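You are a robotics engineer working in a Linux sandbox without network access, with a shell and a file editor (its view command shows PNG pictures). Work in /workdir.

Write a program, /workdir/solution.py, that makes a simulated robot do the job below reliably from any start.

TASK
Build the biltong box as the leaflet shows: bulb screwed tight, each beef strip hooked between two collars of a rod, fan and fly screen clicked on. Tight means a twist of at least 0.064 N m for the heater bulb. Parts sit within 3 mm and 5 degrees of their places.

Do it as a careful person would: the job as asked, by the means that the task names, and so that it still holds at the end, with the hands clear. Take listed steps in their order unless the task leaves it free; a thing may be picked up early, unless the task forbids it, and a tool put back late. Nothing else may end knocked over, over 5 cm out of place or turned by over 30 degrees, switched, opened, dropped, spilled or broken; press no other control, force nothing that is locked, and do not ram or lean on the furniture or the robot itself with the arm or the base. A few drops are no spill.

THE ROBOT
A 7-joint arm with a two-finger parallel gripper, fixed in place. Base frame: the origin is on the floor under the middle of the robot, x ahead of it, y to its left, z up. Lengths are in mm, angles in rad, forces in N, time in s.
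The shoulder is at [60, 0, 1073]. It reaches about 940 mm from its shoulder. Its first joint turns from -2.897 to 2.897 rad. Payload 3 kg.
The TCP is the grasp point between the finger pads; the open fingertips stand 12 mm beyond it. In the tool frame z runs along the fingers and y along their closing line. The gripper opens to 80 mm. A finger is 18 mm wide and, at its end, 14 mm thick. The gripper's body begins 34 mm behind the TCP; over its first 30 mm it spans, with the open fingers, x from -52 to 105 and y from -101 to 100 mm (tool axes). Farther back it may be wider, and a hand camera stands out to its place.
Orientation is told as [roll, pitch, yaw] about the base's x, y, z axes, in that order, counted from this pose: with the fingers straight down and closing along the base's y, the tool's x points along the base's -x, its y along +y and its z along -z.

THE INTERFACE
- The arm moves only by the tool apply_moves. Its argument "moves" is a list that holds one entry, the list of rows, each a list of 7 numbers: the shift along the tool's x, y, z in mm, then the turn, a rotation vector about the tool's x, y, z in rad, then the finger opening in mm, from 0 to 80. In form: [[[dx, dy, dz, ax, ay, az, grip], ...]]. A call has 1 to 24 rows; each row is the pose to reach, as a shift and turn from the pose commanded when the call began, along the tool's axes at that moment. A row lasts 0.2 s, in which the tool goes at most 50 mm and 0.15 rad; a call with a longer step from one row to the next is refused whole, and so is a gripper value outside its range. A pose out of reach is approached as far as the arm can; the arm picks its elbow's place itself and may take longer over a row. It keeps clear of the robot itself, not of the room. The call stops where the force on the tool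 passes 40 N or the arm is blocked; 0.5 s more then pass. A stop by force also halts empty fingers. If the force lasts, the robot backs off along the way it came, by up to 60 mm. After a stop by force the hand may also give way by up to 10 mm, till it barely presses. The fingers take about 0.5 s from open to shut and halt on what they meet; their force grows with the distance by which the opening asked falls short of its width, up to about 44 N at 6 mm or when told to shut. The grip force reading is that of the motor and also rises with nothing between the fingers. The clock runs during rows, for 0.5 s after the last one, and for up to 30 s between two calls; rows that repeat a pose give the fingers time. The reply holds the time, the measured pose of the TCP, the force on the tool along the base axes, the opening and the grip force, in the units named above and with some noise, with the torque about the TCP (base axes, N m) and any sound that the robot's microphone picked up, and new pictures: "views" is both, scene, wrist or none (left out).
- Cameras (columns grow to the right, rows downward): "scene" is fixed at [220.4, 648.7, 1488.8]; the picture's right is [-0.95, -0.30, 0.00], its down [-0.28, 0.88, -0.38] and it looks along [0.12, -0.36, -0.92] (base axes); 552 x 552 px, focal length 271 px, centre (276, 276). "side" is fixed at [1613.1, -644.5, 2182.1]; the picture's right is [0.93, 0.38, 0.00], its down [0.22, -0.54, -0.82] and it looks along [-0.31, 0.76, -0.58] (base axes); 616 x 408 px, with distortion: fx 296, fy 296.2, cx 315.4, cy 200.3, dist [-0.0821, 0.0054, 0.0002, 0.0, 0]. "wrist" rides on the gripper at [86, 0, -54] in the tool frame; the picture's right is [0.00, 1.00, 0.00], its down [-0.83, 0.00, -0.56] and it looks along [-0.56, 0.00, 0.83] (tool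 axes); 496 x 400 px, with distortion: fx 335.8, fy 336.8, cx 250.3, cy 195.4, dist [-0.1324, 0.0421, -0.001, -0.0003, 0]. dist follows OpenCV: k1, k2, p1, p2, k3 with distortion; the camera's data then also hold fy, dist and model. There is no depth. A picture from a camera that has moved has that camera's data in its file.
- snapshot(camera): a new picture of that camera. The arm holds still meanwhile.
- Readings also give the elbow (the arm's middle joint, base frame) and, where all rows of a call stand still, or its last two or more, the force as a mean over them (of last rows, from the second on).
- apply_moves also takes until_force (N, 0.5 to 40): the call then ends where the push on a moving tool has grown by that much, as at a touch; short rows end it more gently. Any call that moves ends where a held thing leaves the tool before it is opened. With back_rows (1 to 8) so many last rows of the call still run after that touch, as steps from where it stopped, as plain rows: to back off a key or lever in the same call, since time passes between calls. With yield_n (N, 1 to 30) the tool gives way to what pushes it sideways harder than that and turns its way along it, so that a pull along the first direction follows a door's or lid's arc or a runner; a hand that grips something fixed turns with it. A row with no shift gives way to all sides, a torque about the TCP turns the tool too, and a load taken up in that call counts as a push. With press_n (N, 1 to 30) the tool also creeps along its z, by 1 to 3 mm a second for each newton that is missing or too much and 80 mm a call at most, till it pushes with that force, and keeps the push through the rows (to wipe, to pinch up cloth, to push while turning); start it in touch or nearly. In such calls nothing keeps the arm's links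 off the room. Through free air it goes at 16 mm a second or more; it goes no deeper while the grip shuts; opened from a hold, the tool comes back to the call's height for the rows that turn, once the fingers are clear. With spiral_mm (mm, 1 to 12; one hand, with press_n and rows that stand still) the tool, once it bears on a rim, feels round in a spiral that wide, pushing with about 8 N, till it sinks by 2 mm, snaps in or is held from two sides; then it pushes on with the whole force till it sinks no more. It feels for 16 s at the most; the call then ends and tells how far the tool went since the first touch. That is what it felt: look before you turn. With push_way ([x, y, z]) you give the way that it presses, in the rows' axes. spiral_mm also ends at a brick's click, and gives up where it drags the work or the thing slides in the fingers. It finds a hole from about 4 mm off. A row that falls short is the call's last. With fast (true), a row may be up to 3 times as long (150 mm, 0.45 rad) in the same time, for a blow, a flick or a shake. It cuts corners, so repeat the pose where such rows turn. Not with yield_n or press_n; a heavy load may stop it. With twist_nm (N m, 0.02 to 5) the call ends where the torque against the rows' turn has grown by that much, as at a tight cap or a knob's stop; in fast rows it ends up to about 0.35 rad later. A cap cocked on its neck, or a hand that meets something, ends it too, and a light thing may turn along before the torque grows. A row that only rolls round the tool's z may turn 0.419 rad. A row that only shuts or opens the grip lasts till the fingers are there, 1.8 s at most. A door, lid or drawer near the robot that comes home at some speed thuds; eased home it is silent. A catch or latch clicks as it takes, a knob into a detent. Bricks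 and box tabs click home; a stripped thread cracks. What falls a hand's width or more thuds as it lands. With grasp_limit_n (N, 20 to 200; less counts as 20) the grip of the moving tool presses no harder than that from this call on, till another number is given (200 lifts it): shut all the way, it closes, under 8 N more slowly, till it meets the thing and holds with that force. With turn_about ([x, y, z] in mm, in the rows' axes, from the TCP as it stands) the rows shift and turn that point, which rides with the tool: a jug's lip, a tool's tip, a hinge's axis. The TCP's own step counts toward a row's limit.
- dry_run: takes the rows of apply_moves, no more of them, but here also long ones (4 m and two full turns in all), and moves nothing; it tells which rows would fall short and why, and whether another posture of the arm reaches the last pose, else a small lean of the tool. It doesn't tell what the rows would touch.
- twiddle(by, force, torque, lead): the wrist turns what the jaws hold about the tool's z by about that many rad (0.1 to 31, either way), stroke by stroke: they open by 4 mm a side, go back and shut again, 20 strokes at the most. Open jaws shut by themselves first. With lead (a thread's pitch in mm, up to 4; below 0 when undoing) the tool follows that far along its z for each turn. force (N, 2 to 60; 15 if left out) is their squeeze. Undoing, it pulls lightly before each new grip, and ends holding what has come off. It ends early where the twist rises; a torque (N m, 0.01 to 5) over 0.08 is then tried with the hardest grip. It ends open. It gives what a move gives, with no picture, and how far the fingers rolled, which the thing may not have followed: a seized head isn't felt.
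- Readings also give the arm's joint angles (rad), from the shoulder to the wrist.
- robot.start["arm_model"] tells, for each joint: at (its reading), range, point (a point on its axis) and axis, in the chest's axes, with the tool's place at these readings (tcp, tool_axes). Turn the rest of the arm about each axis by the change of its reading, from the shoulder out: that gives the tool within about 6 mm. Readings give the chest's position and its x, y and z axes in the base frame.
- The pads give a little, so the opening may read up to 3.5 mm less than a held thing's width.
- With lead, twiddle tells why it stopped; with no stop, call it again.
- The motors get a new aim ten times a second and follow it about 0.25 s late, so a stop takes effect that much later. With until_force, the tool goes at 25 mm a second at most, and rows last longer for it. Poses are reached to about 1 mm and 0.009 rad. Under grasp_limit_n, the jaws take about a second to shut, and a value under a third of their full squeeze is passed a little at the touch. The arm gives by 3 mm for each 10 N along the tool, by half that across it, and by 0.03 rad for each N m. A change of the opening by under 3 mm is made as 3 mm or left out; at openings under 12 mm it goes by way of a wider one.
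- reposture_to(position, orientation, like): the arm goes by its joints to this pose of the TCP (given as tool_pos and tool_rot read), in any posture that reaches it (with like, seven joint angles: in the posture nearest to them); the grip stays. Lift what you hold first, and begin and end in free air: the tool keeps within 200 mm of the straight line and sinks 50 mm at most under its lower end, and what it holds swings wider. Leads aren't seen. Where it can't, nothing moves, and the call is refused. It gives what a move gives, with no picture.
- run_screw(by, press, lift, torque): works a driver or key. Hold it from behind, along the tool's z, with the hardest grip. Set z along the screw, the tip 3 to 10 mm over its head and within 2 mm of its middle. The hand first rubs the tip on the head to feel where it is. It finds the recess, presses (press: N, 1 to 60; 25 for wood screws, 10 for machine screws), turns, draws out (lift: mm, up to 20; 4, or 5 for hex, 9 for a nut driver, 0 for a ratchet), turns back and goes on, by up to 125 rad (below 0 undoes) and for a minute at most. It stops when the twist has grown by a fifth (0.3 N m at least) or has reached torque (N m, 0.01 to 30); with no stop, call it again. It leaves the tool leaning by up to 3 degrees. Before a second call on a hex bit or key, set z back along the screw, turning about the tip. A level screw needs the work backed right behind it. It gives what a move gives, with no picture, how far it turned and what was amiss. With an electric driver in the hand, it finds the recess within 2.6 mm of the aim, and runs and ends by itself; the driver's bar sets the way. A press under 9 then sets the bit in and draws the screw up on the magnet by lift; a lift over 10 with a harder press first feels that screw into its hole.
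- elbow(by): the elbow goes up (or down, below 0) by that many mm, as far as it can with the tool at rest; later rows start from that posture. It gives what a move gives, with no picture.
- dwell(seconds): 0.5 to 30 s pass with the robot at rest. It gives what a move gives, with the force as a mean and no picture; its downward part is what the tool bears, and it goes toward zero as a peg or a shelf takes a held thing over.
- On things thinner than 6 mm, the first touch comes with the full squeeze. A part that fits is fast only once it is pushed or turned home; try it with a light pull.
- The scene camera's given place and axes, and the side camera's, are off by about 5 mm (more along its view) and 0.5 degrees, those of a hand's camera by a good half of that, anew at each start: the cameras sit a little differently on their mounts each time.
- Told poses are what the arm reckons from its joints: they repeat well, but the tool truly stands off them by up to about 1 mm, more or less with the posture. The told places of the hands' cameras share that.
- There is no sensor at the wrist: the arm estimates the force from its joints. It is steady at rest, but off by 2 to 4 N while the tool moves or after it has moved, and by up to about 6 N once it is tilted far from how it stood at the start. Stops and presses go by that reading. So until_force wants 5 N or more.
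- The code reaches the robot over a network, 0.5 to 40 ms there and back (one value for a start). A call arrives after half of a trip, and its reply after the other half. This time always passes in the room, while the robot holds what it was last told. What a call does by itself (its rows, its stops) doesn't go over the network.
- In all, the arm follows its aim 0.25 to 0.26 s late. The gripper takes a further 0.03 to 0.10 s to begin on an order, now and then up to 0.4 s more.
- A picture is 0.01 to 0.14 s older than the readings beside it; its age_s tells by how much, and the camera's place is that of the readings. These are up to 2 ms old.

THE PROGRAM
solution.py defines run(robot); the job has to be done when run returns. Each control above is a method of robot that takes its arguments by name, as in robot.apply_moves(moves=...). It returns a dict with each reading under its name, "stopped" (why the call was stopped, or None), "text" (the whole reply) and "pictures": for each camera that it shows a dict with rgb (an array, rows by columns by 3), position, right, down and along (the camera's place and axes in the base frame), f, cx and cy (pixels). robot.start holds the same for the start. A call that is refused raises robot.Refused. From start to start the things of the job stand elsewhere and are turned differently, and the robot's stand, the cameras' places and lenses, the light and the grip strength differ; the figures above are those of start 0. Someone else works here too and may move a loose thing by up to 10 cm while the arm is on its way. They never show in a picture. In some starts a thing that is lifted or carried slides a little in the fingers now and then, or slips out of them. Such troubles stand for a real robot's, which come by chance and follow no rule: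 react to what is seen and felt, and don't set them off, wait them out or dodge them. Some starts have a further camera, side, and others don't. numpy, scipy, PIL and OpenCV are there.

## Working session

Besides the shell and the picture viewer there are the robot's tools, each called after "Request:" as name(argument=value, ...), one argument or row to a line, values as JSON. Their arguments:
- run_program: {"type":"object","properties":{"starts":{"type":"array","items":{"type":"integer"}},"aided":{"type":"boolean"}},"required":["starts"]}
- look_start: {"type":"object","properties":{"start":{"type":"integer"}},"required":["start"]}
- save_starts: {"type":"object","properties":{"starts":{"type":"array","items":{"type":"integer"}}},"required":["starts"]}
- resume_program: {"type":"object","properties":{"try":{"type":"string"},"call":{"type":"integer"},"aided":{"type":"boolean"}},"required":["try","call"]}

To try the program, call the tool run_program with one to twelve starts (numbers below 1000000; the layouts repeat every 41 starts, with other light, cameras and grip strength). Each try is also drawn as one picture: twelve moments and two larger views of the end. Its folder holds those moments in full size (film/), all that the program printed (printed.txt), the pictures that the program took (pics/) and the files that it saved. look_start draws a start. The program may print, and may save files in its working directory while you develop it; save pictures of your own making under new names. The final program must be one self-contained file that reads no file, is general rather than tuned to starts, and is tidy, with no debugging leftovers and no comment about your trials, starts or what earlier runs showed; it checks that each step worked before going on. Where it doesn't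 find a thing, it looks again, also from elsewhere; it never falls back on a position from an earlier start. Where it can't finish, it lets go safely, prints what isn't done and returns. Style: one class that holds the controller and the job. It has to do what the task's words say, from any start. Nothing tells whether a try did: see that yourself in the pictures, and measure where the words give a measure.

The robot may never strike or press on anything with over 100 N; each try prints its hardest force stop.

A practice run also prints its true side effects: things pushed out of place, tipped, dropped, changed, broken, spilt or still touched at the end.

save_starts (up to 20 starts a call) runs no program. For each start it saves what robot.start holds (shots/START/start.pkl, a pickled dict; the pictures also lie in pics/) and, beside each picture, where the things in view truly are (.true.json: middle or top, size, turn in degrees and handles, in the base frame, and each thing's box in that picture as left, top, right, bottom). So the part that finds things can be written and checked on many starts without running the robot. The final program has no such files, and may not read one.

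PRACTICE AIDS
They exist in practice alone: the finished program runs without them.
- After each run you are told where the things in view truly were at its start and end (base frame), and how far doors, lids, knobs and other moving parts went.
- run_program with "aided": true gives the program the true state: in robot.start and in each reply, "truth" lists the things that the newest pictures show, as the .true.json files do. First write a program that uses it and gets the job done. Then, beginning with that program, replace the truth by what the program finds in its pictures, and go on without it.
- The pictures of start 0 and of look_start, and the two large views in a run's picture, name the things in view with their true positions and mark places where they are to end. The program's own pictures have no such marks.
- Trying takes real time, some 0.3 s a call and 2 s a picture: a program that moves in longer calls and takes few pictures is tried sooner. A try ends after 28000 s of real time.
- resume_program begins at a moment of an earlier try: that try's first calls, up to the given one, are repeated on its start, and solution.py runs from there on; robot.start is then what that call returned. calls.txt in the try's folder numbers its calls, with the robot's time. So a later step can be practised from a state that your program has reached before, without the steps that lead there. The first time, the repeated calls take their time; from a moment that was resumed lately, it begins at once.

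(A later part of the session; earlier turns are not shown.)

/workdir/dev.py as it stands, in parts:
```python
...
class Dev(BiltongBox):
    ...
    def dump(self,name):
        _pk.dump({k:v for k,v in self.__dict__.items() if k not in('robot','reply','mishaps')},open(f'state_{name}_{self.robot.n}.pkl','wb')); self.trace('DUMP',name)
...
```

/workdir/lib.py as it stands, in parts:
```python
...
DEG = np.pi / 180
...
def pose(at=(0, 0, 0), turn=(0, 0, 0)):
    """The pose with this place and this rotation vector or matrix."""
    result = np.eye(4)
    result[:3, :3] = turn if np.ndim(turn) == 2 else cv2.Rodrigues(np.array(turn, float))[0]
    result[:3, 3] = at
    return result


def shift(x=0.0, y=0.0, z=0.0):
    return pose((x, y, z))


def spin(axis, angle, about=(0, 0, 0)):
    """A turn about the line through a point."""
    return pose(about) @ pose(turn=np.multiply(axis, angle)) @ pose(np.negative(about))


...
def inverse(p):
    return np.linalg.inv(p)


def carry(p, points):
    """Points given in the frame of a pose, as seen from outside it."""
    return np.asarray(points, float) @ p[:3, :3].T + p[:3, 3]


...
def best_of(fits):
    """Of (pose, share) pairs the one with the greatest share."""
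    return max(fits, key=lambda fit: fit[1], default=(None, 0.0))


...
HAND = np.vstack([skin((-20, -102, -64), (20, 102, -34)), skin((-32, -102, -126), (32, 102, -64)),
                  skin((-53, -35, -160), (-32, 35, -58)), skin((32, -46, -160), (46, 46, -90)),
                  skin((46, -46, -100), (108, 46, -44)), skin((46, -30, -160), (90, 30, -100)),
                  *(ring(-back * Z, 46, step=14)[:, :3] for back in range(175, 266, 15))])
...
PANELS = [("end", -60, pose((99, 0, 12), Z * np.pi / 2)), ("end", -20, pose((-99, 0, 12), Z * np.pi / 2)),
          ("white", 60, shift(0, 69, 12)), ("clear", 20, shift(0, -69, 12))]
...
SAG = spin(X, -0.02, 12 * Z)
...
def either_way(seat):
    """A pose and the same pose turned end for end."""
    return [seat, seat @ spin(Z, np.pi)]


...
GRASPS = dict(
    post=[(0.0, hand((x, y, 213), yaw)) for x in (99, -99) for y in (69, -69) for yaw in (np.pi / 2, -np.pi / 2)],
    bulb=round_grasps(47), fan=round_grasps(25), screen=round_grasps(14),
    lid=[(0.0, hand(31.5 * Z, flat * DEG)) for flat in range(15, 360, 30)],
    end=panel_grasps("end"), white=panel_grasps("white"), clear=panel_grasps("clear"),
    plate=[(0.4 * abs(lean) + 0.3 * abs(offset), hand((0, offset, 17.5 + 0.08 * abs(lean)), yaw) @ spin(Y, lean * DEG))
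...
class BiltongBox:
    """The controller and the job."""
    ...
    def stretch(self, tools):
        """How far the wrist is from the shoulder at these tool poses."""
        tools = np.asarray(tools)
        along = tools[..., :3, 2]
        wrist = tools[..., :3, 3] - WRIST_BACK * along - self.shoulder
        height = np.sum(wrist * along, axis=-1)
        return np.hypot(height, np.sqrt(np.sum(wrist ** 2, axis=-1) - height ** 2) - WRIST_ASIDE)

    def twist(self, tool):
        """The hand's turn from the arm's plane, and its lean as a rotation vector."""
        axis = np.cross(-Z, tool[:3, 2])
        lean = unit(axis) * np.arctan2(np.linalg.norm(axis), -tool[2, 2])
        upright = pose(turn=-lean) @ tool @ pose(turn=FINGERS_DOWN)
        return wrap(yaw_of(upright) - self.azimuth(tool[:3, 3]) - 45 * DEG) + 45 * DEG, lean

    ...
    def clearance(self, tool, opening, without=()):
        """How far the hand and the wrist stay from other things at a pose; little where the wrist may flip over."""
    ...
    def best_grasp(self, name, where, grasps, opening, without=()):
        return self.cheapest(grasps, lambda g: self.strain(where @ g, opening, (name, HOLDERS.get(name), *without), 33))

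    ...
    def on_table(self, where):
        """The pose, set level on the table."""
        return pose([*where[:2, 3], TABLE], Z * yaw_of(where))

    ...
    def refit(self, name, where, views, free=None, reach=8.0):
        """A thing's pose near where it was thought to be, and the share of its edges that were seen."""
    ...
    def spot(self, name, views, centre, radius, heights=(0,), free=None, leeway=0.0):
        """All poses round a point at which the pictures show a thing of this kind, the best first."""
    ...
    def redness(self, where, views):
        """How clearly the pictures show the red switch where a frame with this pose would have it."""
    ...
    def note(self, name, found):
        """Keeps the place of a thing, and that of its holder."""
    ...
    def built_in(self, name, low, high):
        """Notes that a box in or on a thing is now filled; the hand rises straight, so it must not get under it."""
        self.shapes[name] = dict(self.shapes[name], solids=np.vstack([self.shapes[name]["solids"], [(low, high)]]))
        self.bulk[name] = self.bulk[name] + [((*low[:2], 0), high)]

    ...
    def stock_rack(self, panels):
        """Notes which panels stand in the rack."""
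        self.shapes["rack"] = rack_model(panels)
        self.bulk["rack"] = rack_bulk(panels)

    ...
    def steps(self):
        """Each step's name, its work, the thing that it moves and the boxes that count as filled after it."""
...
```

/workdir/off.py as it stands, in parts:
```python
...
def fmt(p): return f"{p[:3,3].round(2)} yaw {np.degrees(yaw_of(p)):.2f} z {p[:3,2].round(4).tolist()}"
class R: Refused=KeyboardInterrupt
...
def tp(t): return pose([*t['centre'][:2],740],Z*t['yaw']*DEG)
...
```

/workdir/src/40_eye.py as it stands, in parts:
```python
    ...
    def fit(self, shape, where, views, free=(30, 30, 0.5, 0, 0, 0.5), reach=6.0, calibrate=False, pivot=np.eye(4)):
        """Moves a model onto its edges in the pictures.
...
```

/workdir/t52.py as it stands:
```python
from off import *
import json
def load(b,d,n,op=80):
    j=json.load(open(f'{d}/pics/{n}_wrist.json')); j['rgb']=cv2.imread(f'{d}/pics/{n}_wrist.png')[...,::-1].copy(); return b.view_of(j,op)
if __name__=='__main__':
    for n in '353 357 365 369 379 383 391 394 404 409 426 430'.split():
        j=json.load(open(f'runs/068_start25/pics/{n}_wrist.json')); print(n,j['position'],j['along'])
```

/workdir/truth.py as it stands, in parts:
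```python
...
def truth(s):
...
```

View /tmp/top.png

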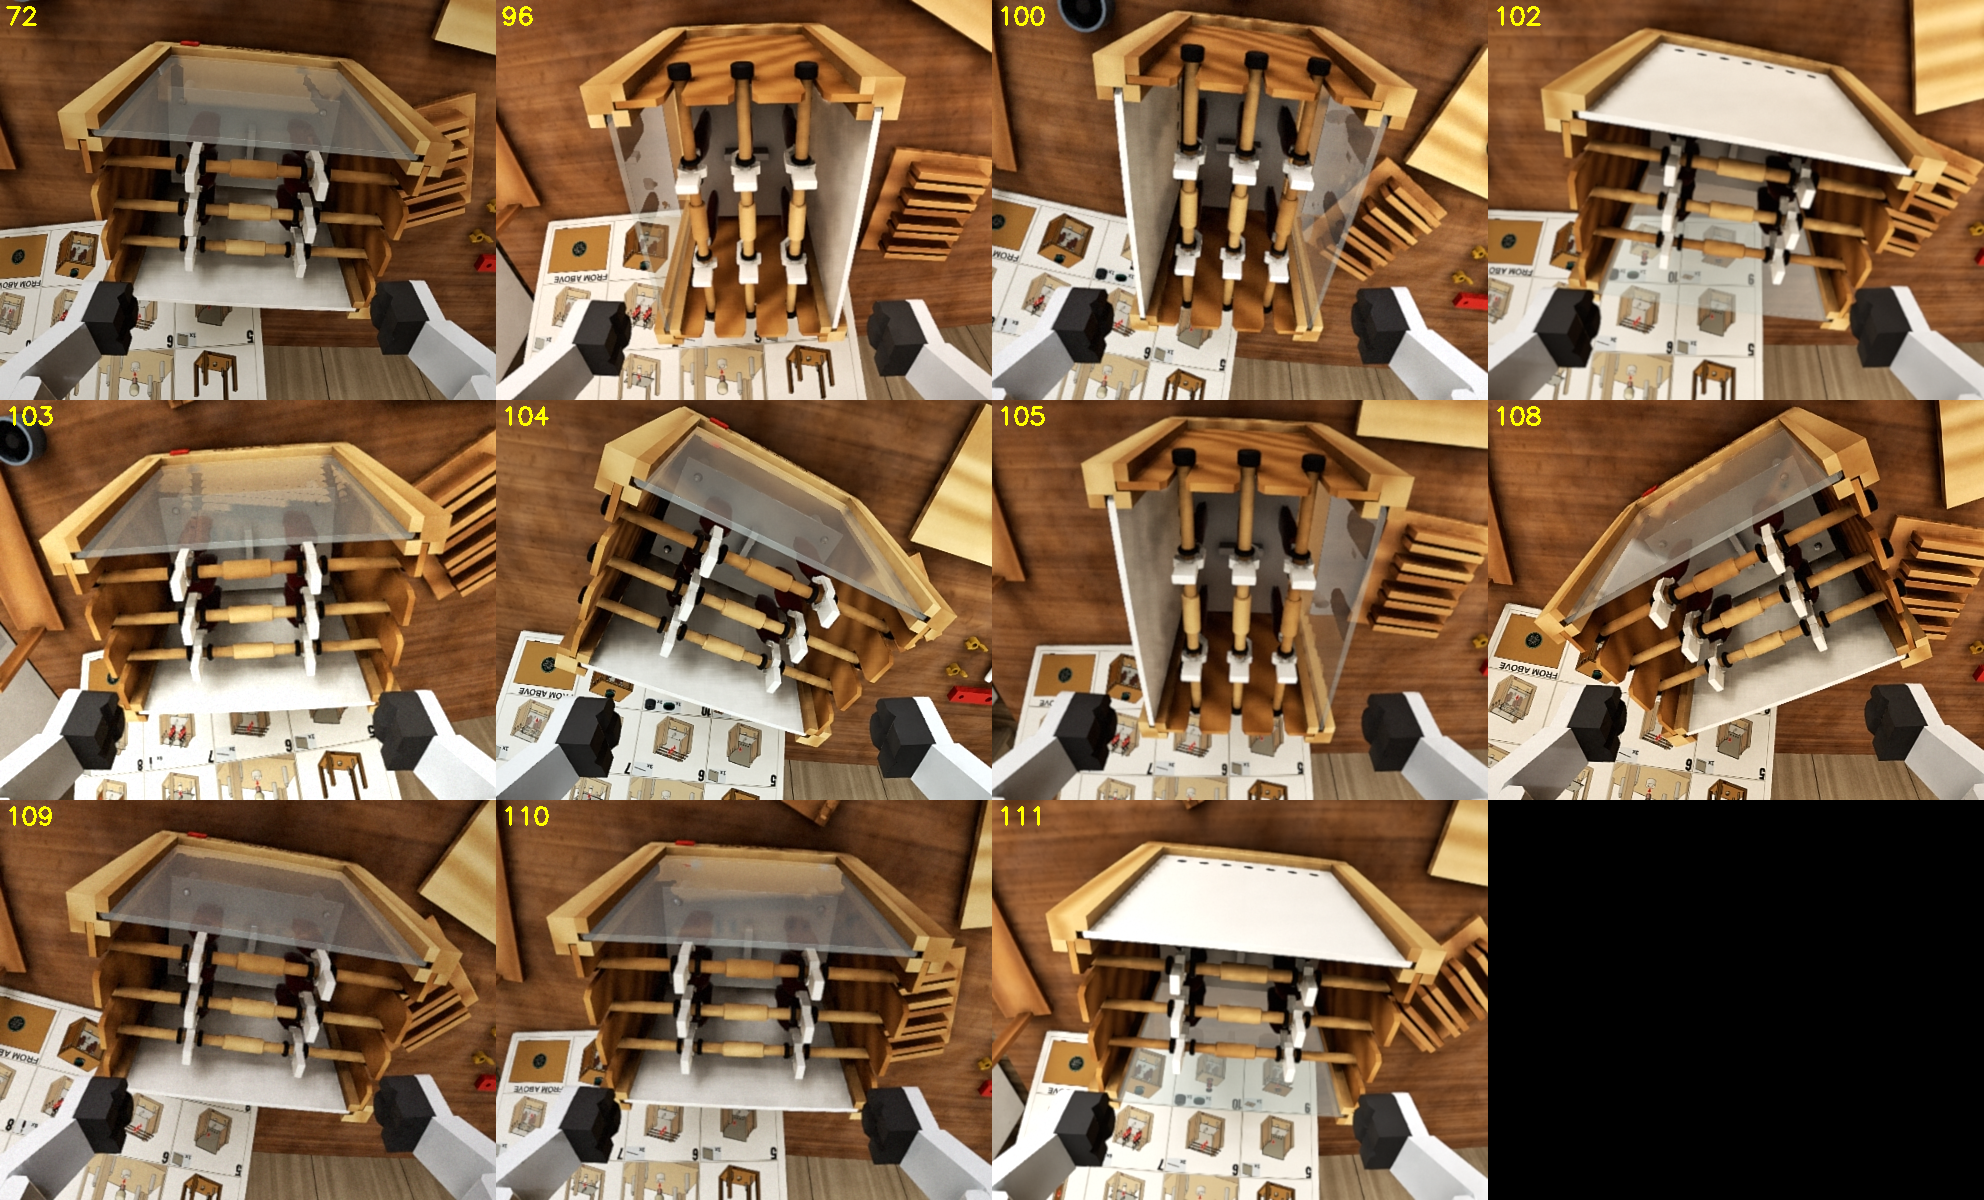

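View /tmp/end.png

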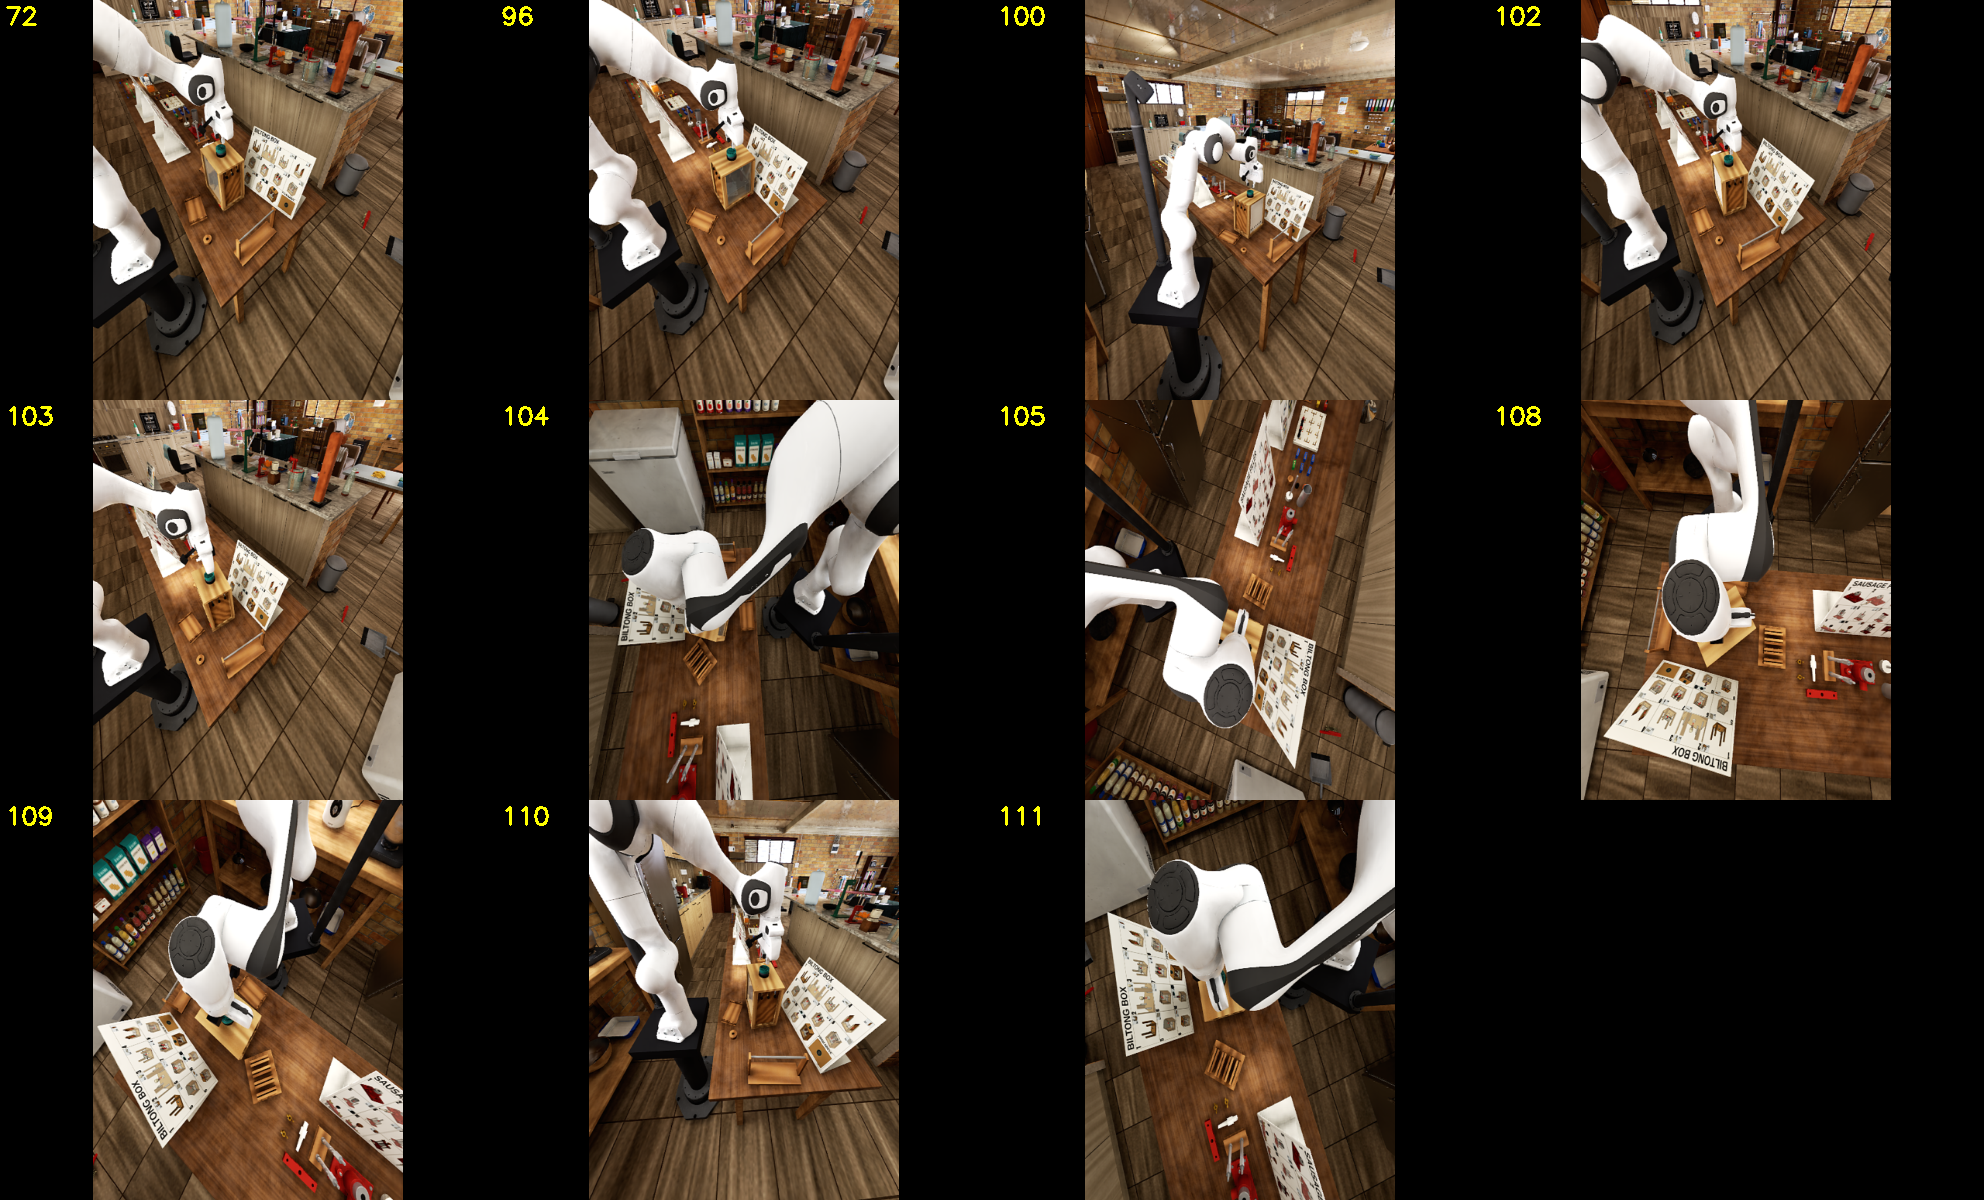

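```bash
cd /workdir && cat src/*.py > lib.py && sed -n 1,35p src/00_head.py | grep -n "=" ; sed -n 296,345p runs/070_start100/calls.txt | cut -c1-150; ls runs/070_start100/pics | grep wrist.png | tr '\n' ' ' | cut -c1-1500; echo; ls runs/070_start106/pics | grep wrist.png | tr '\n' ' '| cut -c1-1500; ls shots/100 shots/100/pics
```

```text
16:X, Y, Z = np.eye(3)
17:DEG = np.pi / 180
18:FINGERS_DOWN = np.diag([-1.0, 1.0, -1.0])
21:CAMERA_AT = np.array([86.5, 0.0, -54.0])
22:CAMERA_AXES = np.array([[0.0, 1.0, 0.0], [-0.8271, 0.0, -0.5621], [-0.5621, 0.0, 0.8271]])
25:WRIST_BACK, WRIST_ASIDE, FOLDED, STRETCH = 207.0, 88.0, 212.0, 714.0
27:SCATTER = np.diag(np.repeat([0.5, 0.005], 3) ** 2)
30:BRIGHT, WHITE, WOOD = (0.3, 0.6, 0.1), (0.0, 0.3, 0.7), (0.7, 0.6, -0.3)
31:TEAL, SLATE = (-1.0, 0.7, 0.3), (-0.5, 0.0, 1.5)
34:TABLE, ROD_HEIGHT = 740.0, 17.6
296 760.7 s apply_moves
297 768.3 s apply_moves
298 770.9 s apply_moves
299 772.0 s apply_moves
300 773.3 s apply_moves
301 774.3 s apply_moves
302 775.2 s apply_moves
303 775.2 s snapshot
304 780.1 s apply_moves
305 781.0 s apply_moves
306 781.0 s snapshot
307 784.2 s apply_moves
308 785.2 s apply_moves
309 785.2 s snapshot
310 817.5 s apply_moves
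311 819.3 s apply_moves
312 821.1 s apply_moves
313 822.2 s apply_moves
314 823.0 s apply_moves
315 824.1 s apply_moves
316 825.5 s apply_moves
317 828.8 s apply_moves
318 829.8 s apply_moves
319 829.8 s snapshot
320 832.9 s apply_moves
321 833.9 s apply_moves
322 833.9 s snapshot
323 858.0 s apply_moves
324 861.6 s apply_moves
325 862.6 s apply_moves
326 862.6 s snapshot
327 865.9 s apply_moves
328 866.9 s apply_moves
329 866.9 s snapshot
330 895.8 s apply_moves
331 899.3 s apply_moves
332 900.2 s apply_moves
333 900.2 s snapshot
334 903.4 s apply_moves
335 904.4 s apply_moves
336 904.4 s snapshot
337 933.3 s apply_moves
338 937.0 s apply_moves
339 938.0 s apply_moves
340 938.0 s snapshot
341 941.2 s apply_moves
342 942.1 s apply_moves
343 942.1 s snapshot
344 971.1 s apply_moves
345 974.6 s apply_moves
000_wrist.png 003_wrist.png 007_wrist.png 010_wrist.png 014_wrist.png 018_wrist.png 023_wrist.png 026_wrist.png 030_wrist.png 035_wrist.png 039_wrist.png 042_wrist.png 046_wrist.png 049_wrist.png 053_wrist.png 059_wrist.png 069_wrist.png 073_wrist.png 079_wrist.png 086_wrist.png 089_wrist.png 173_wrist.png 176_wrist.png 181_wrist.png 192_wrist.png 197_wrist.png 208_wrist.png 211_wrist.png 220_wrist.png 223_wrist.png 234_wrist.png 237_wrist.png 241_wrist.png 253_wrist.png 256_wrist.png 267_wrist.png 270_wrist.png 281_wrist.png 291_wrist.png 294_wrist.png 297_wrist.png 308_wrist.png 311_wrist.png 322_wrist.png 325_wrist.png 336_wrist.png 347_wrist.png 350_wrist.png 353_wrist.png 364_wrist.png 367_wrist.png 372_wrist.png 375_wrist.png 379_wrist.png 382_wrist.png 387_wrist.png 390_wrist.png 394_wrist.png 397_wrist.png 417_wrist.png 420_wrist.png 431_wrist.png 441_wrist.png 446_wrist.png 458_wrist.png 462_wrist.png 471_wrist.png 476_wrist.png 486_wrist.png 490_wrist.png 499_wrist.png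 503_wrist.png 510_wrist.png 513_wrist.png 523_wrist.png 526_wrist.png 530_wrist.png 540_wrist.png 544_wrist.png 554_wrist.png 559_wrist.png 563_wrist.png 574_wrist.png 578_wrist.png 588_wrist.png 591_wrist.png 595_wrist.png 605_wrist.png 609_wrist.png 620_wrist.png 623_wrist.png 627_wrist.png 637_wrist.png 642_wrist.png 652_wrist.png 655_wrist.png 659_wrist.png 670_wrist.png 674_wrist.png 684_wrist.png 687_wrist.png 691_wrist.png 701_wrist.png 705_wrist.png 715_wrist.png 718_wrist.png 721_wrist.png 73

000_wrist.png 006_wrist.png 010_wrist.png 016_wrist.png 019_wrist.png 023_wrist.png 027_wrist.png 032_wrist.png 035_wrist.png 040_wrist.png 045_wrist.png 049_wrist.png 052_wrist.png 058_wrist.png 064_wrist.png 067_wrist.png 073_wrist.png 083_wrist.png 087_wrist.png 092_wrist.png 099_wrist.png 102_wrist.png 184_wrist.png 188_wrist.png 192_wrist.png 203_wrist.png 207_wrist.png 219_wrist.png 222_wrist.png 231_wrist.png 234_wrist.png 237_wrist.png 240_wrist.png 251_wrist.png 262_wrist.png 265_wrist.png 268_wrist.png 279_wrist.png 289_wrist.png 292_wrist.png 296_wrist.png 306_wrist.png 317_wrist.png 322_wrist.png 329_wrist.png 333_wrist.png 343_wrist.png 347_wrist.png 355_wrist.png 359_wrist.png 368_wrist.png 371_wrist.png 374_wrist.png 377_wrist.png 383_wrist.png 386_wrist.png 
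shots/100:
pics
start.pkl

shots/100/pics:
000_scene.json
000_scene.png
000_scene.true.json
000_side.json
000_side.png
000_side.true.json
000_wrist.json
000_wrist.png
000_wrist.true.json
```

```bash
cd /workdir && sed -n 1,110p src/40_eye.py; cat truth.py; cat build.sh ed.py
```

```text
    # ------------------------------------------------------------------ the camera

    def picture(self):
        """Takes a picture with the hand camera; the fingers and what they hold are masked out."""
        self.move(self.aim, self.aim)
        view = self.view_of(self.robot.snapshot(camera="wrist")["pictures"]["wrist"], self.reply["opening"])
        if self.load in WATCHED:
            self.measure_load(view)
        for low, high in self.bulk.get(self.load, []):
            self.blind(view, carry(view["tool"] @ self.held, skin(np.subtract(low, 1.5), np.add(high, 1.5), 25)))
        return view

    def measure_load(self, view):
        """Notes how the held thing has slid in the fingers, if the picture clearly shows that it has."""
        shape = dict(self.shapes[self.load], edges=self.shapes[self.load]["edges"] * (np.arange(12) != 10))

        def match(held, free, reach):
            where, share = self.fit(shape, view["tool"] @ held, [view], free, reach, pivot=inverse(held))
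            held = inverse(view["tool"]) @ where
            return held, share - 0.015 * np.linalg.norm((held @ inverse(self.held))[:3, 3])

        kept = match(self.held, (0.3, 0.5, 0.3, 0, 0.006, 0), 3)[1]
        held, share = best_of(match(self.held @ shift(z=-drop), (1.5, 0.5, 1.5, 0, 0.05, 0), 6)
                              for drop in range(-2, 15, 2))
        self.trace("held", self.load, kept, share, *(held @ inverse(self.held))[[2, 0], 3])
        if share > max(0.34, kept + 0.12):
            self.held = held

    def view_of(self, shot, opening):
        """A picture with its camera's data and a mask of what the fingers leave free."""
        left, _, right = np.linalg.svd(np.array([shot["right"], shot["down"], shot["along"]]).T)
        view = dict(rgb=shot["rgb"].astype(np.float32), told=pose(shot["position"], left @ right),
                    focal=np.array([shot["f"], shot.get("fy", shot["f"])]),
                    centre=np.array([shot["cx"], shot["cy"]]), dist=np.array(shot.get("dist", np.zeros(5))))
        view["tool"] = view["told"] @ inverse(pose(CAMERA_AT, CAMERA_AXES.T))
        view["free"] = np.ones(view["rgb"].shape[:2], np.uint8)
        for side in (1, -1):
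            corners = [(x, side * (opening / 2 + y), z) for x in (-13, 13)
                       for y, z in ((-3, 15), (17, 15), (-3, -16), (34, -16))]
            self.blind(view, carry(view["tool"], corners))
        return view

    def blind(self, view, corners):
        """Marks what a convex body with these corners hides in a picture."""
        pixels = self.project(view, corners, np.zeros(6), everywhere=True)
        cv2.fillConvexPoly(view["free"], cv2.convexHull(np.clip(pixels, -3e4, 3e4).astype(np.int32)), 0)

    def eye(self, view, fix=None):
        """The camera's pose for a picture, with the correction found by calibration."""
        fix = self.camera_fix if fix is None else fix
        return view["told"] @ pose(fix[:3], fix[3:] / 300)

    def project(self, view, points, fix=None, everywhere=False):
        """The pixels of these points; those far outside the picture come out as NaN."""
        local = carry(inverse(self.eye(view, fix)), points)
        flat = local[..., :2] / np.maximum(local[..., 2:], 1.0)
        square = np.sum(flat ** 2, axis=-1, keepdims=True)
        if not everywhere:
            flat = np.where(square < 1.4, flat, np.nan)
        k1, k2, p1, p2 = view["dist"][:4]
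        square = np.minimum(square, 1.4)
        x, y = flat[..., :1], flat[..., 1:]
        skew = np.concatenate([2 * p1 * x * y + p2 * (square + 2 * x * x),
                               2 * p2 * x * y + p1 * (square + 2 * y * y)], axis=-1)
        return (flat * (1 + k1 * square + k2 * square ** 2) + skew) * view["focal"] + view["centre"]

    def sample(self, image, pixels, mode=cv2.INTER_LINEAR):
        grid = np.nan_to_num(pixels, nan=-9.0).astype(np.float32)
        flat = grid if grid.ndim == 3 else grid.reshape(1, -1, 2)
        values = cv2.remap(image, flat, None, mode, borderMode=cv2.BORDER_CONSTANT, borderValue=0)
        return values.reshape(grid.shape[:-1] + image.shape[2:])

    def viewpoint(self, target, distance, heading, slope):
        """A reachable tool pose from which the camera looks at a point, down by about that slope."""
        level = np.array([np.cos(heading), np.sin(heading), 0.0])
        at = target - distance * (np.cos(slope) * level - np.sin(slope) * Z)
        radial = unit((target - self.shoulder) * [1, 1, 0])
        sense = -1.0 if np.linalg.norm(target[:2] - self.shoulder[:2]) > 480 else 1.0
        past = spin(X, -20 * DEG * (self.load == "plate"))
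        for _ in range(40):
            along = unit(target - at)
            down = unit(np.cross(along, np.cross(Z, level)))
            tool = pose(at, np.c_[np.cross(down, along), down, along]) @ past @ inverse(pose(CAMERA_AT, CAMERA_AXES.T))
            if self.raised(tool)[2, 3] > tool[2, 3]:
                at = at + 10 * Z
            elif self.reaches(tool):
                return tool
            else:
                at = at + 12 * sense * radial
        return None

    def look(self, target, distance, heading, slope=60 * DEG):
        """A list with one picture of a point, or an empty one if no such view can be reached."""
        tool = self.viewpoint(np.array(target, float), distance, heading, slope)
        if tool is None:
            return []
        self.travel(tool)
        return [self.picture()]

    # ------------------------------------------------------------------ matching models to pictures

    def visible_edges(self, shape, where, view):
        """The model's samples that a picture shows: places and outward steps in its frame, and signs."""
        edges = shape["edges"]
        eye = carry(inverse(where), self.eye(view)[:3, 3])
        points, out, faces, radius, signs = edges[:, :3], edges[:, 3:6], edges[:, 6:9], edges[:, 9:10], edges[:, 10]
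        sight = unit(eye - points)
        aside = unit(np.cross(out, sight))
        along = np.where(radius != 0, out, np.cross(faces, out))
        out = np.where(radius != 0, aside * np.sign(radius), out)
import json,glob,numpy as np
def truth(s):
    d={}
    for f in glob.glob(f'/workdir/shots/{s}/pics/*.true.json'):
        for t in json.load(open(f))['things']:
            d[(t['name'],tuple(t['centre']))]=t
    out={}
    for k,t in sorted(d.items()): out.setdefault(k[0],[]).append(t)
    return out
#!/bin/bash
# build.sh [experiment.py]
cd /workdir
if [ -z "$1" ]; then cat src/*.py > solution.py; else cat src/*.py dev.py "$1" > solution.py; fi
cat src/*.py > lib.py
python3 -m py_compile solution.py
def sub(f,a,b,n=1):
    f='/workdir/src/'+f; s=open(f).read(); assert s.count(a)>=1,(f,a); open(f,'w').write(s.replace(a,b) if n==0 else s.replace(a,b,n))
def cut(f,a,b,new):
    f='/workdir/src/'+f; s=open(f).read(); i=s.index(a); j=len(s) if b is None else s.index(b,i); open(f,'w').write(s[:i]+new+s[j:])
```

```bash
cd /workdir && cat > t61.py <<'E'
from t52 import *
import sys
s=int(sys.argv[1]); d=f'runs/070_start{s}'
r=R(); r.start=pickle.load(open(f'shots/{s}/start.pkl','rb')); b=BiltongBox(r); b.trace=lambda *a:None
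T=truth(s)
for k,v in T.items(): print(k,[(t['centre'],t['yaw']) for t in v][:3])
N=[p.split('/')[-1][:3] for p in sorted(glob.glob(d+'/pics/*_wrist.png'))][1:]
V={n:load(b,d,n) for n in N[:16]}
for n in N[:16]: print(n,V[n]['told'][:3,3],V[n]['told'][:3,2])
E
python3 t61.py 100; python3 t61.py 106; cat src/90_tmp.py
```

```text
biltong box frame [([434.0, 557.0, 852.0], -130.0)]
biltong box lid [([142.0, 746.0, 754.0], -56.0)]
clear front panel [([380.0, 831.0, 852.0], -46.0)]
drip plate [([584.0, 423.0, 749.0], -127.0)]
hanging rod [([242.0, 404.0, 758.0], -37.0), ([264.0, 432.0, 758.0], -37.0), ([286.0, 461.0, 758.0], -37.0)]
hooked beef strip [([584.0, 244.0, 828.0], 44.0), ([611.0, 270.0, 828.0], 44.0), ([637.0, 295.0, 828.0], 44.0)]
notched end panel [([323.0, 775.0, 852.0], -46.0), ([351.0, 803.0, 852.0], -46.0)]
white back panel [([409.0, 859.0, 852.0], -46.0)]
003 [ 247.5  298.4 1351.9] [ 0.2   0.32 -0.93]
007 [ 292.4  338.4 1159.2] [ 0.36  0.53 -0.77]
010 [ 396.1  490.4 1207. ] [ 0.12  0.17 -0.98]
014 [ 523.2  480.1 1194.7] [-0.24  0.19 -0.95]
018 [ 507.1  621.4 1218.8] [-0.18 -0.19 -0.96]
023 [ 336.7  596.2 1194.1] [ 0.28 -0.13 -0.95]
026 [ 227.4  492.6 1163.9] [ 0.55  0.15 -0.82]
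030 [ 670.8  449.4 1065.5] [-0.36  0.3  -0.88]
035 [ 199.8  658.6 1065.7] [ 0.36 -0.29 -0.89]
039 [ 479.9  185.7 1210. ] [ 0.37  0.17 -0.91]
042 [ 351.6  226.8 1210. ] [ 0.32  0.25 -0.91]
046 [ 256.   288.8 1209.3] [ 0.23  0.34 -0.91]
049 [  91.4  437.7 1209.3] [ 0.03  0.41 -0.91]
053 [ 206.5  580.7 1210.3] [ 0.1   0.39 -0.91]
059 [315.  222.9 971.9] [ 0.43  0.36 -0.83]
069 [ 547.2  461.3 1124. ] [-0.43  0.36 -0.83]
biltong box frame [([489.0, 347.0, 852.0], 125.0)]
biltong box lid [([190.0, 426.0, 754.0], -45.0)]
clear front panel [([370.0, 579.0, 852.0], -59.0)]
drip plate [([611.0, 194.0, 749.0], 47.0)]
hanging rod [([305.0, 199.0, 758.0], -54.0), ([334.0, 220.0, 758.0], -54.0), ([363.0, 241.0, 758.0], -54.0)]
hooked beef strip [([657.0, 68.0, 828.0], 39.0), ([686.0, 91.0, 828.0], 39.0), ([715.0, 115.0, 828.0], 39.0)]
notched end panel [([302.0, 537.0, 852.0], -59.0), ([336.0, 558.0, 852.0], -59.0)]
white back panel [([405.0, 600.0, 852.0], -59.0)]
006 [ 399.4  -99.6 1352.1] [ 0.36 -0.11 -0.93]
010 [ 402.    82.4 1351.8] [ 0.37  0.09 -0.93]
016 [ 282.8  183.4 1159. ] [ 0.49  0.41 -0.77]
019 [ 431.8  307.9 1206. ] [ 0.13  0.11 -0.98]
023 [ 543.2  256.5 1194.8] [-0.18  0.25 -0.95]
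027 [ 564.6  395.4 1219.3] [-0.22 -0.13 -0.97]
032 [ 395.7  419.4 1194.7] [ 0.23 -0.2  -0.95]
035 [ 262.7  348.3 1163.5] [ 0.57 -0.   -0.82]
040 [ 650.   546.3 1066.8] [-0.38 -0.26 -0.89]
045 [ 325.5  146.1 1066.4] [ 0.38  0.27 -0.88]
049 [ 397.6   41.1 1209.3] [ 0.4   0.05 -0.91]
052 [ 293.5   89.2 1209.3] [ 0.38  0.15 -0.91]
058 [ 238.9  143.8 1209.4] [ 0.31  0.26 -0.91]
064 [ 174.7  297.7 1209.7] [ 0.15  0.38 -0.91]
067 [ 306.8  410.7 1208.9] [ 0.21  0.35 -0.91]
073 [456.5  45.8 971.5] [ 0.28  0.49 -0.82]

    def note_reply(self): pass
    def trace(self,*a): pass
    def st(self,*a): pass
```

```bash
cd /workdir && cat > t61.py <<'E'
from t52 import *
import sys,time
s=int(sys.argv[1]); d=f'runs/070_start{s}'; nfar=int(sys.argv[2])
r=R(); r.start=pickle.load(open(f'shots/{s}/start.pkl','rb')); b=BiltongBox(r)
T=truth(s)
N=[p.split('/')[-1][:3] for p in sorted(glob.glob(d+'/pics/*_wrist.png'))][1:]
V=[load(b,d,n) for n in N[:17]]
far,close,over=V[:nfar],V[nfar:nfar+6],V[nfar+8:nfar+13]
where=tp(T['biltong box frame'][0])
for reach in (24,12,5): where,share=b.fit(b.shapes['frame'],where,close,(30,30,0.3,0,0,0.5),reach,calibrate=True)
both=either_way(where); b.place['frame']=both[int(np.argmax([b.redness(p,V[:nfar+8]) for p in both]))]
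b.left['frame'],b.homes['frame']=b.place['frame'],[b.place['frame']]
print('frame',fmt(b.place['frame']),share)
for name in ("bulb","plate","rack","rod","stand","lid","fan","screen"):
    found=b.spot(name,far+over,b.place['frame'][:3,3],480)
    print(name,[fmt(f) for f in found])
    if found: b.note(name,found)
st={k:v for k,v in b.__dict__.items() if k not in('robot','mishaps')}
pickle.dump(st,open(f'/tmp/s{s}.pkl','wb'))
E
(python3 t61.py 100 1 > /tmp/o100 2>&1 & python3 t61.py 106 2 > /tmp/o106 2>&1; wait); cat /tmp/o100 /tmp/o106
```

```text
frame [435.49 555.19 739.9 ] yaw -129.71 z [0.0, 0.0, 1.0] 0.824190800681431
bulb ['[380.51 278.9  740.  ] yaw 0.00 z [0.0, 0.0, 1.0]']
plate ['[585.18 422.94 740.  ] yaw 53.28 z [0.0, 0.0, 1.0]']
rack ['[367.25 817.17 740.  ] yaw -45.86 z [0.0, 0.0, 1.0]']
rod ['[242.   403.15 740.  ] yaw 142.55 z [0.0, 0.0, 1.0]', '[263.9  431.72 740.  ] yaw 142.52 z [0.0, 0.0, 1.0]', '[285.92 460.32 740.  ] yaw 142.55 z [0.0, 0.0, 1.0]']
stand ['[650.49 307.68 740.  ] yaw 44.25 z [0.0, 0.0, 1.0]']
lid ['[142.11 745.19 740.  ] yaw 124.44 z [0.0, 0.0, 1.0]']
fan ['[474.7  342.63 740.  ] yaw 0.00 z [0.0, 0.0, 1.0]']
screen ['[457.39 223.41 740.  ] yaw 0.00 z [0.0, 0.0, 1.0]']
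frame [487.41 346.02 740.7 ] yaw 125.20 z [0.0, 0.0, 1.0] 0.8906194690265486
bulb ['[499.14 120.71 740.  ] yaw 0.00 z [0.0, 0.0, 1.0]']
plate ['[611.14 194.88 740.  ] yaw 47.69 z [0.0, 0.0, 1.0]']
rack ['[354.26 570.79 740.  ] yaw -58.47 z [0.0, 0.0, 1.0]']
rod ['[304.79 198.52 740.  ] yaw 126.33 z [0.0, 0.0, 1.0]', '[333.51 219.88 740.  ] yaw 126.37 z [0.0, 0.0, 1.0]']
stand ['[728.88 127.72 740.  ] yaw 39.09 z [0.0, 0.0, 1.0]']
lid ['[189.61 426.44 740.  ] yaw 135.22 z [0.0, 0.0, 1.0]']
fan ['[569.34  48.98 740.  ] yaw 0.00 z [0.0, 0.0, 1.0]']
screen ['[562.16 -51.36 740.  ] yaw 0.00 z [0.0, 0.0, 1.0]']
```

```bash
cd /workdir && cat > t62.py <<'E'
from t52 import *
def get(s):
    r=R(); r.start=pickle.load(open(f'shots/{s}/start.pkl','rb')); b=BiltongBox(r); b.__dict__.update(pickle.load(open(f'/tmp/s{s}.pkl','rb'))); return b
def upto(b,k):
    for label,work,name,rooms in b.steps()[:k]:
        for whole,c in rooms: b.built_in(whole,*np.sort(c,axis=0))
    for n in ('bulb','plate'): b.place.pop(n,None)
if __name__=='__main__':
    b=get(106); upto(b,8); b.stock_rack(PANELS[3:])
    rod=pose((362.3,241.2,740),Z*126.35*DEG)
    b.spare_rods=[]; b.note('rod',[rod])
    c,g=b.best_grasp('rod',rod,GRASPS['rod'],20); print('106',c,None if g is None else (fmt(g),b.clearance(rod@g,20,('rod','cradle'))))
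    if g is not None:
        H=carry(inverse(b.place['frame'])@rod@g,HAND); print('hand y in frame',H[:,1].min(),H[:,1].max())
    b=get(100); upto(b,7); b.stock_rack(PANELS[2:]); d='runs/070_start100'
    for pair in (('350','353'),('364','367'),('372','375'),('379','382'),('387','390'),('394','397')):
        V=[load(b,d,n) for n in pair]
        seen,share=b.refit('rack',b.place['rack'] if pair[0]=='350' else pose((345,779,740),Z*-72*DEG),V)
        b.place['rack']=seen
        where,sh=best_of(b.refit('white',seen@shift(0,60)@spin(X,l,12*Z),V,(10,2,0,.03,0,.02)) for l in (0,-.03,.03))
        W=b.on_table(where)@SAG; Nn=seen@shift(y=60)@SAG
        print(pair,fmt(seen),round(share,2),'| panel in rack',fmt(inverse(seen)@where),round(sh,2))
        for lab,w in(('meas',W),('nom',Nn)):
            st=sorted((round(float(b.stretch([w@g,shift(z=33)@w@g]).max()),1),round(b.clearance(w@g,18,('white','rack')),1),round(b.twist(w@g)[0],2),round(c,1)) for c,g in GRASPS['white'])[:6]
            print('   ',lab,b.best_grasp('white',w,GRASPS['white'],18)[0],st)
E
python3 t62.py
```

```text
106 27.442902067597128 ('[ 0.   0.  22.6] yaw 180.00 z [0.0, 0.0, -1.0]', np.float64(2.6290639448696993))
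hand y in frame 60.03179491259185 265.27334405196984
('350', '353') [371.47 812.96 740.  ] yaw -53.83 z [0.0, 0.0, 1.0] 0.13 | panel in rack [-1.35 62.12  0.  ] yaw -0.76 z [-0.0002, -0.0287, 0.9996] 0.32
    meas inf [(745.9, np.float64(-0.1), np.float64(-2.05), 48.1), (745.9, np.float64(-0.1), np.float64(1.09), 48.1), (753.3, -inf, np.float64(-2.05), 44.1), (753.3, -inf, np.float64(1.09), 44.1), (762.3, -inf, np.float64(-2.05), 40.1), (762.3, -inf, np.float64(1.09), 40.1)]
    nom inf [(746.3, np.float64(-0.1), np.float64(-2.04), 48.1), (746.3, np.float64(-0.1), np.float64(1.11), 48.1), (753.5, -inf, np.float64(-2.03), 44.1), (753.5, -inf, np.float64(1.11), 44.1), (762.2, -inf, np.float64(-2.03), 40.1), (762.2, -inf, np.float64(1.11), 40.1)]
('364', '367') [344.92 778.38 740.  ] yaw -71.79 z [0.0, 0.0, 1.0] 0.65 | panel in rack [-1.98 60.8   0.  ] yaw -0.25 z [-0.0001, -0.0297, 0.9996] 1.0
    meas inf [(635.2, np.float64(-5.1), np.float64(0.78), 48.1), (635.2, np.float64(-5.1), np.float64(3.92), 48.1), (646.3, np.float64(-1.8), np.float64(0.78), 44.1), (646.3, np.float64(-1.6), np.float64(3.92), 44.1), (660.1, -inf, np.float64(3.92), 40.1), (660.1, np.float64(-1.4), np.float64(0.78), 40.1)]
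    nom 47.58305030583058 [(634.0, np.float64(-6.2), np.float64(0.78), 48.1), (634.0, np.float64(-6.2), np.float64(3.93), 48.1), (645.1, np.float64(-1.6), np.float64(0.79), 44.1), (645.1, np.float64(-1.3), np.float64(-2.36), 44.1), (658.8, np.float64(-2.0), np.float64(0.79), 40.1), (658.8, np.float64(1.9), np.float64(-2.35), 40.1)]
('372', '375') [344.84 778.48 740.  ] yaw -71.70 z [0.0, 0.0, 1.0] 0.66 | panel in rack [-1.83 60.71  0.  ] yaw -0.35 z [-0.0001, -0.0293, 0.9996] 1.0
    meas inf [(635.1, np.float64(-5.0), np.float64(0.78), 48.1), (635.1, np.float64(-5.0), np.float64(3.92), 48.1), (646.1, np.float64(-1.7), np.float64(0.78), 44.1), (646.1, np.float64(-1.5), np.float64(3.92), 44.1), (660.0, -inf, np.float64(3.92), 40.1), (660.0, np.float64(-1.6), np.float64(0.78), 40.1)]
    nom 47.50917525962528 [(634.4, np.float64(-6.2), np.float64(-2.36), 48.1), (634.4, np.float64(-6.2), np.float64(0.79), 48.1), (645.4, np.float64(-1.3), np.float64(-2.35), 44.1), (645.4, np.float64(-1.3), np.float64(0.79), 44.1), (659.2, np.float64(-1.9), np.float64(0.79), 40.1), (659.2, np.float64(2.1), np.float64(-2.35), 40.1)]
('379', '382') [344.77 778.78 740.  ] yaw -71.67 z [0.0, 0.0, 1.0] 0.64 | panel in rack [-1.79 60.86  0.  ] yaw -0.35 z [-0.0001, -0.0298, 0.9996] 1.0
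    meas inf [(635.5, np.float64(-4.9), np.float64(0.78), 48.1), (635.5, np.float64(-4.9), np.float64(3.92), 48.1), (646.6, np.float64(-2.0), np.float64(0.78), 44.1), (646.6, np.float64(-1.8), np.float64(3.92), 44.1), (660.4, -inf, np.float64(3.92), 40.1), (660.4, np.float64(-1.5), np.float64(0.78), 40.1)]
    nom 47.52395358963646 [(634.7, np.float64(-6.2), np.float64(-2.36), 48.1), (634.7, np.float64(-6.2), np.float64(0.79), 48.1), (645.7, np.float64(-1.6), np.float64(0.79), 44.1), (645.7, np.float64(-1.3), np.float64(-2.35), 44.1), (659.5, np.float64(-1.6), np.float64(0.79), 40.1), (659.5, np.float64(2.0), np.float64(-2.35), 40.1)]
('387', '390') [344.74 778.45 740.  ] yaw -71.64 z [0.0, 0.0, 1.0] 0.65 | panel in rack [-1.75 60.82  0.  ] yaw -0.40 z [-0.0001, -0.0299, 0.9996] 1.0
    meas inf [(635.1, np.float64(-5.0), np.float64(0.78), 48.1), (635.1, np.float64(-5.0), np.float64(3.92), 48.1), (646.2, np.float64(-1.7), np.float64(0.78), 44.1), (646.2, np.float64(-1.5), np.float64(3.92), 44.1), (660.0, -inf, np.float64(3.92), 40.1), (660.0, np.float64(-1.5), np.float64(0.78), 40.1)]
    nom 47.43556918810626 [(634.5, np.float64(-6.2), np.float64(-2.35), 48.1), (634.5, np.float64(-6.2), np.float64(0.79), 48.1), (645.6, np.float64(-1.5), np.float64(0.79), 44.1), (645.6, np.float64(-1.3), np.float64(-2.35), 44.1), (659.3, np.float64(-1.8), np.float64(0.79), 40.1), (659.3, np.float64(2.2), np.float64(-2.35), 40.1)]
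('394', '397') [344.56 778.48 740.  ] yaw -71.66 z [0.0, 0.0, 1.0] 0.65 | panel in rack [-1.72 60.71  0.  ] yaw -0.40 z [-0.0001, -0.0294, 0.9996] 1.0
    meas 48.3838121309152 [(634.8, np.float64(-4.8), np.float64(0.78), 48.1), (634.8, np.float64(-4.8), np.float64(3.92), 48.1), (645.9, np.float64(-1.4), np.float64(0.78), 44.1), (645.9, np.float64(-1.3), np.float64(3.92), 44.1), (659.8, -inf, np.float64(3.92), 40.1), (659.8, np.float64(-1.8), np.float64(0.78), 40.1)]
    nom 47.484923019038774 [(634.4, np.float64(-6.2), np.float64(-2.36), 48.1), (634.4, np.float64(-6.2), np.float64(0.79), 48.1), (645.4, np.float64(-1.3), np.float64(-2.35), 44.1), (645.4, np.float64(-1.3), np.float64(0.79), 44.1), (659.1, np.float64(-1.9), np.float64(0.79), 40.1), (659.1, np.float64(2.0), np.float64(-2.35), 40.1)]
```

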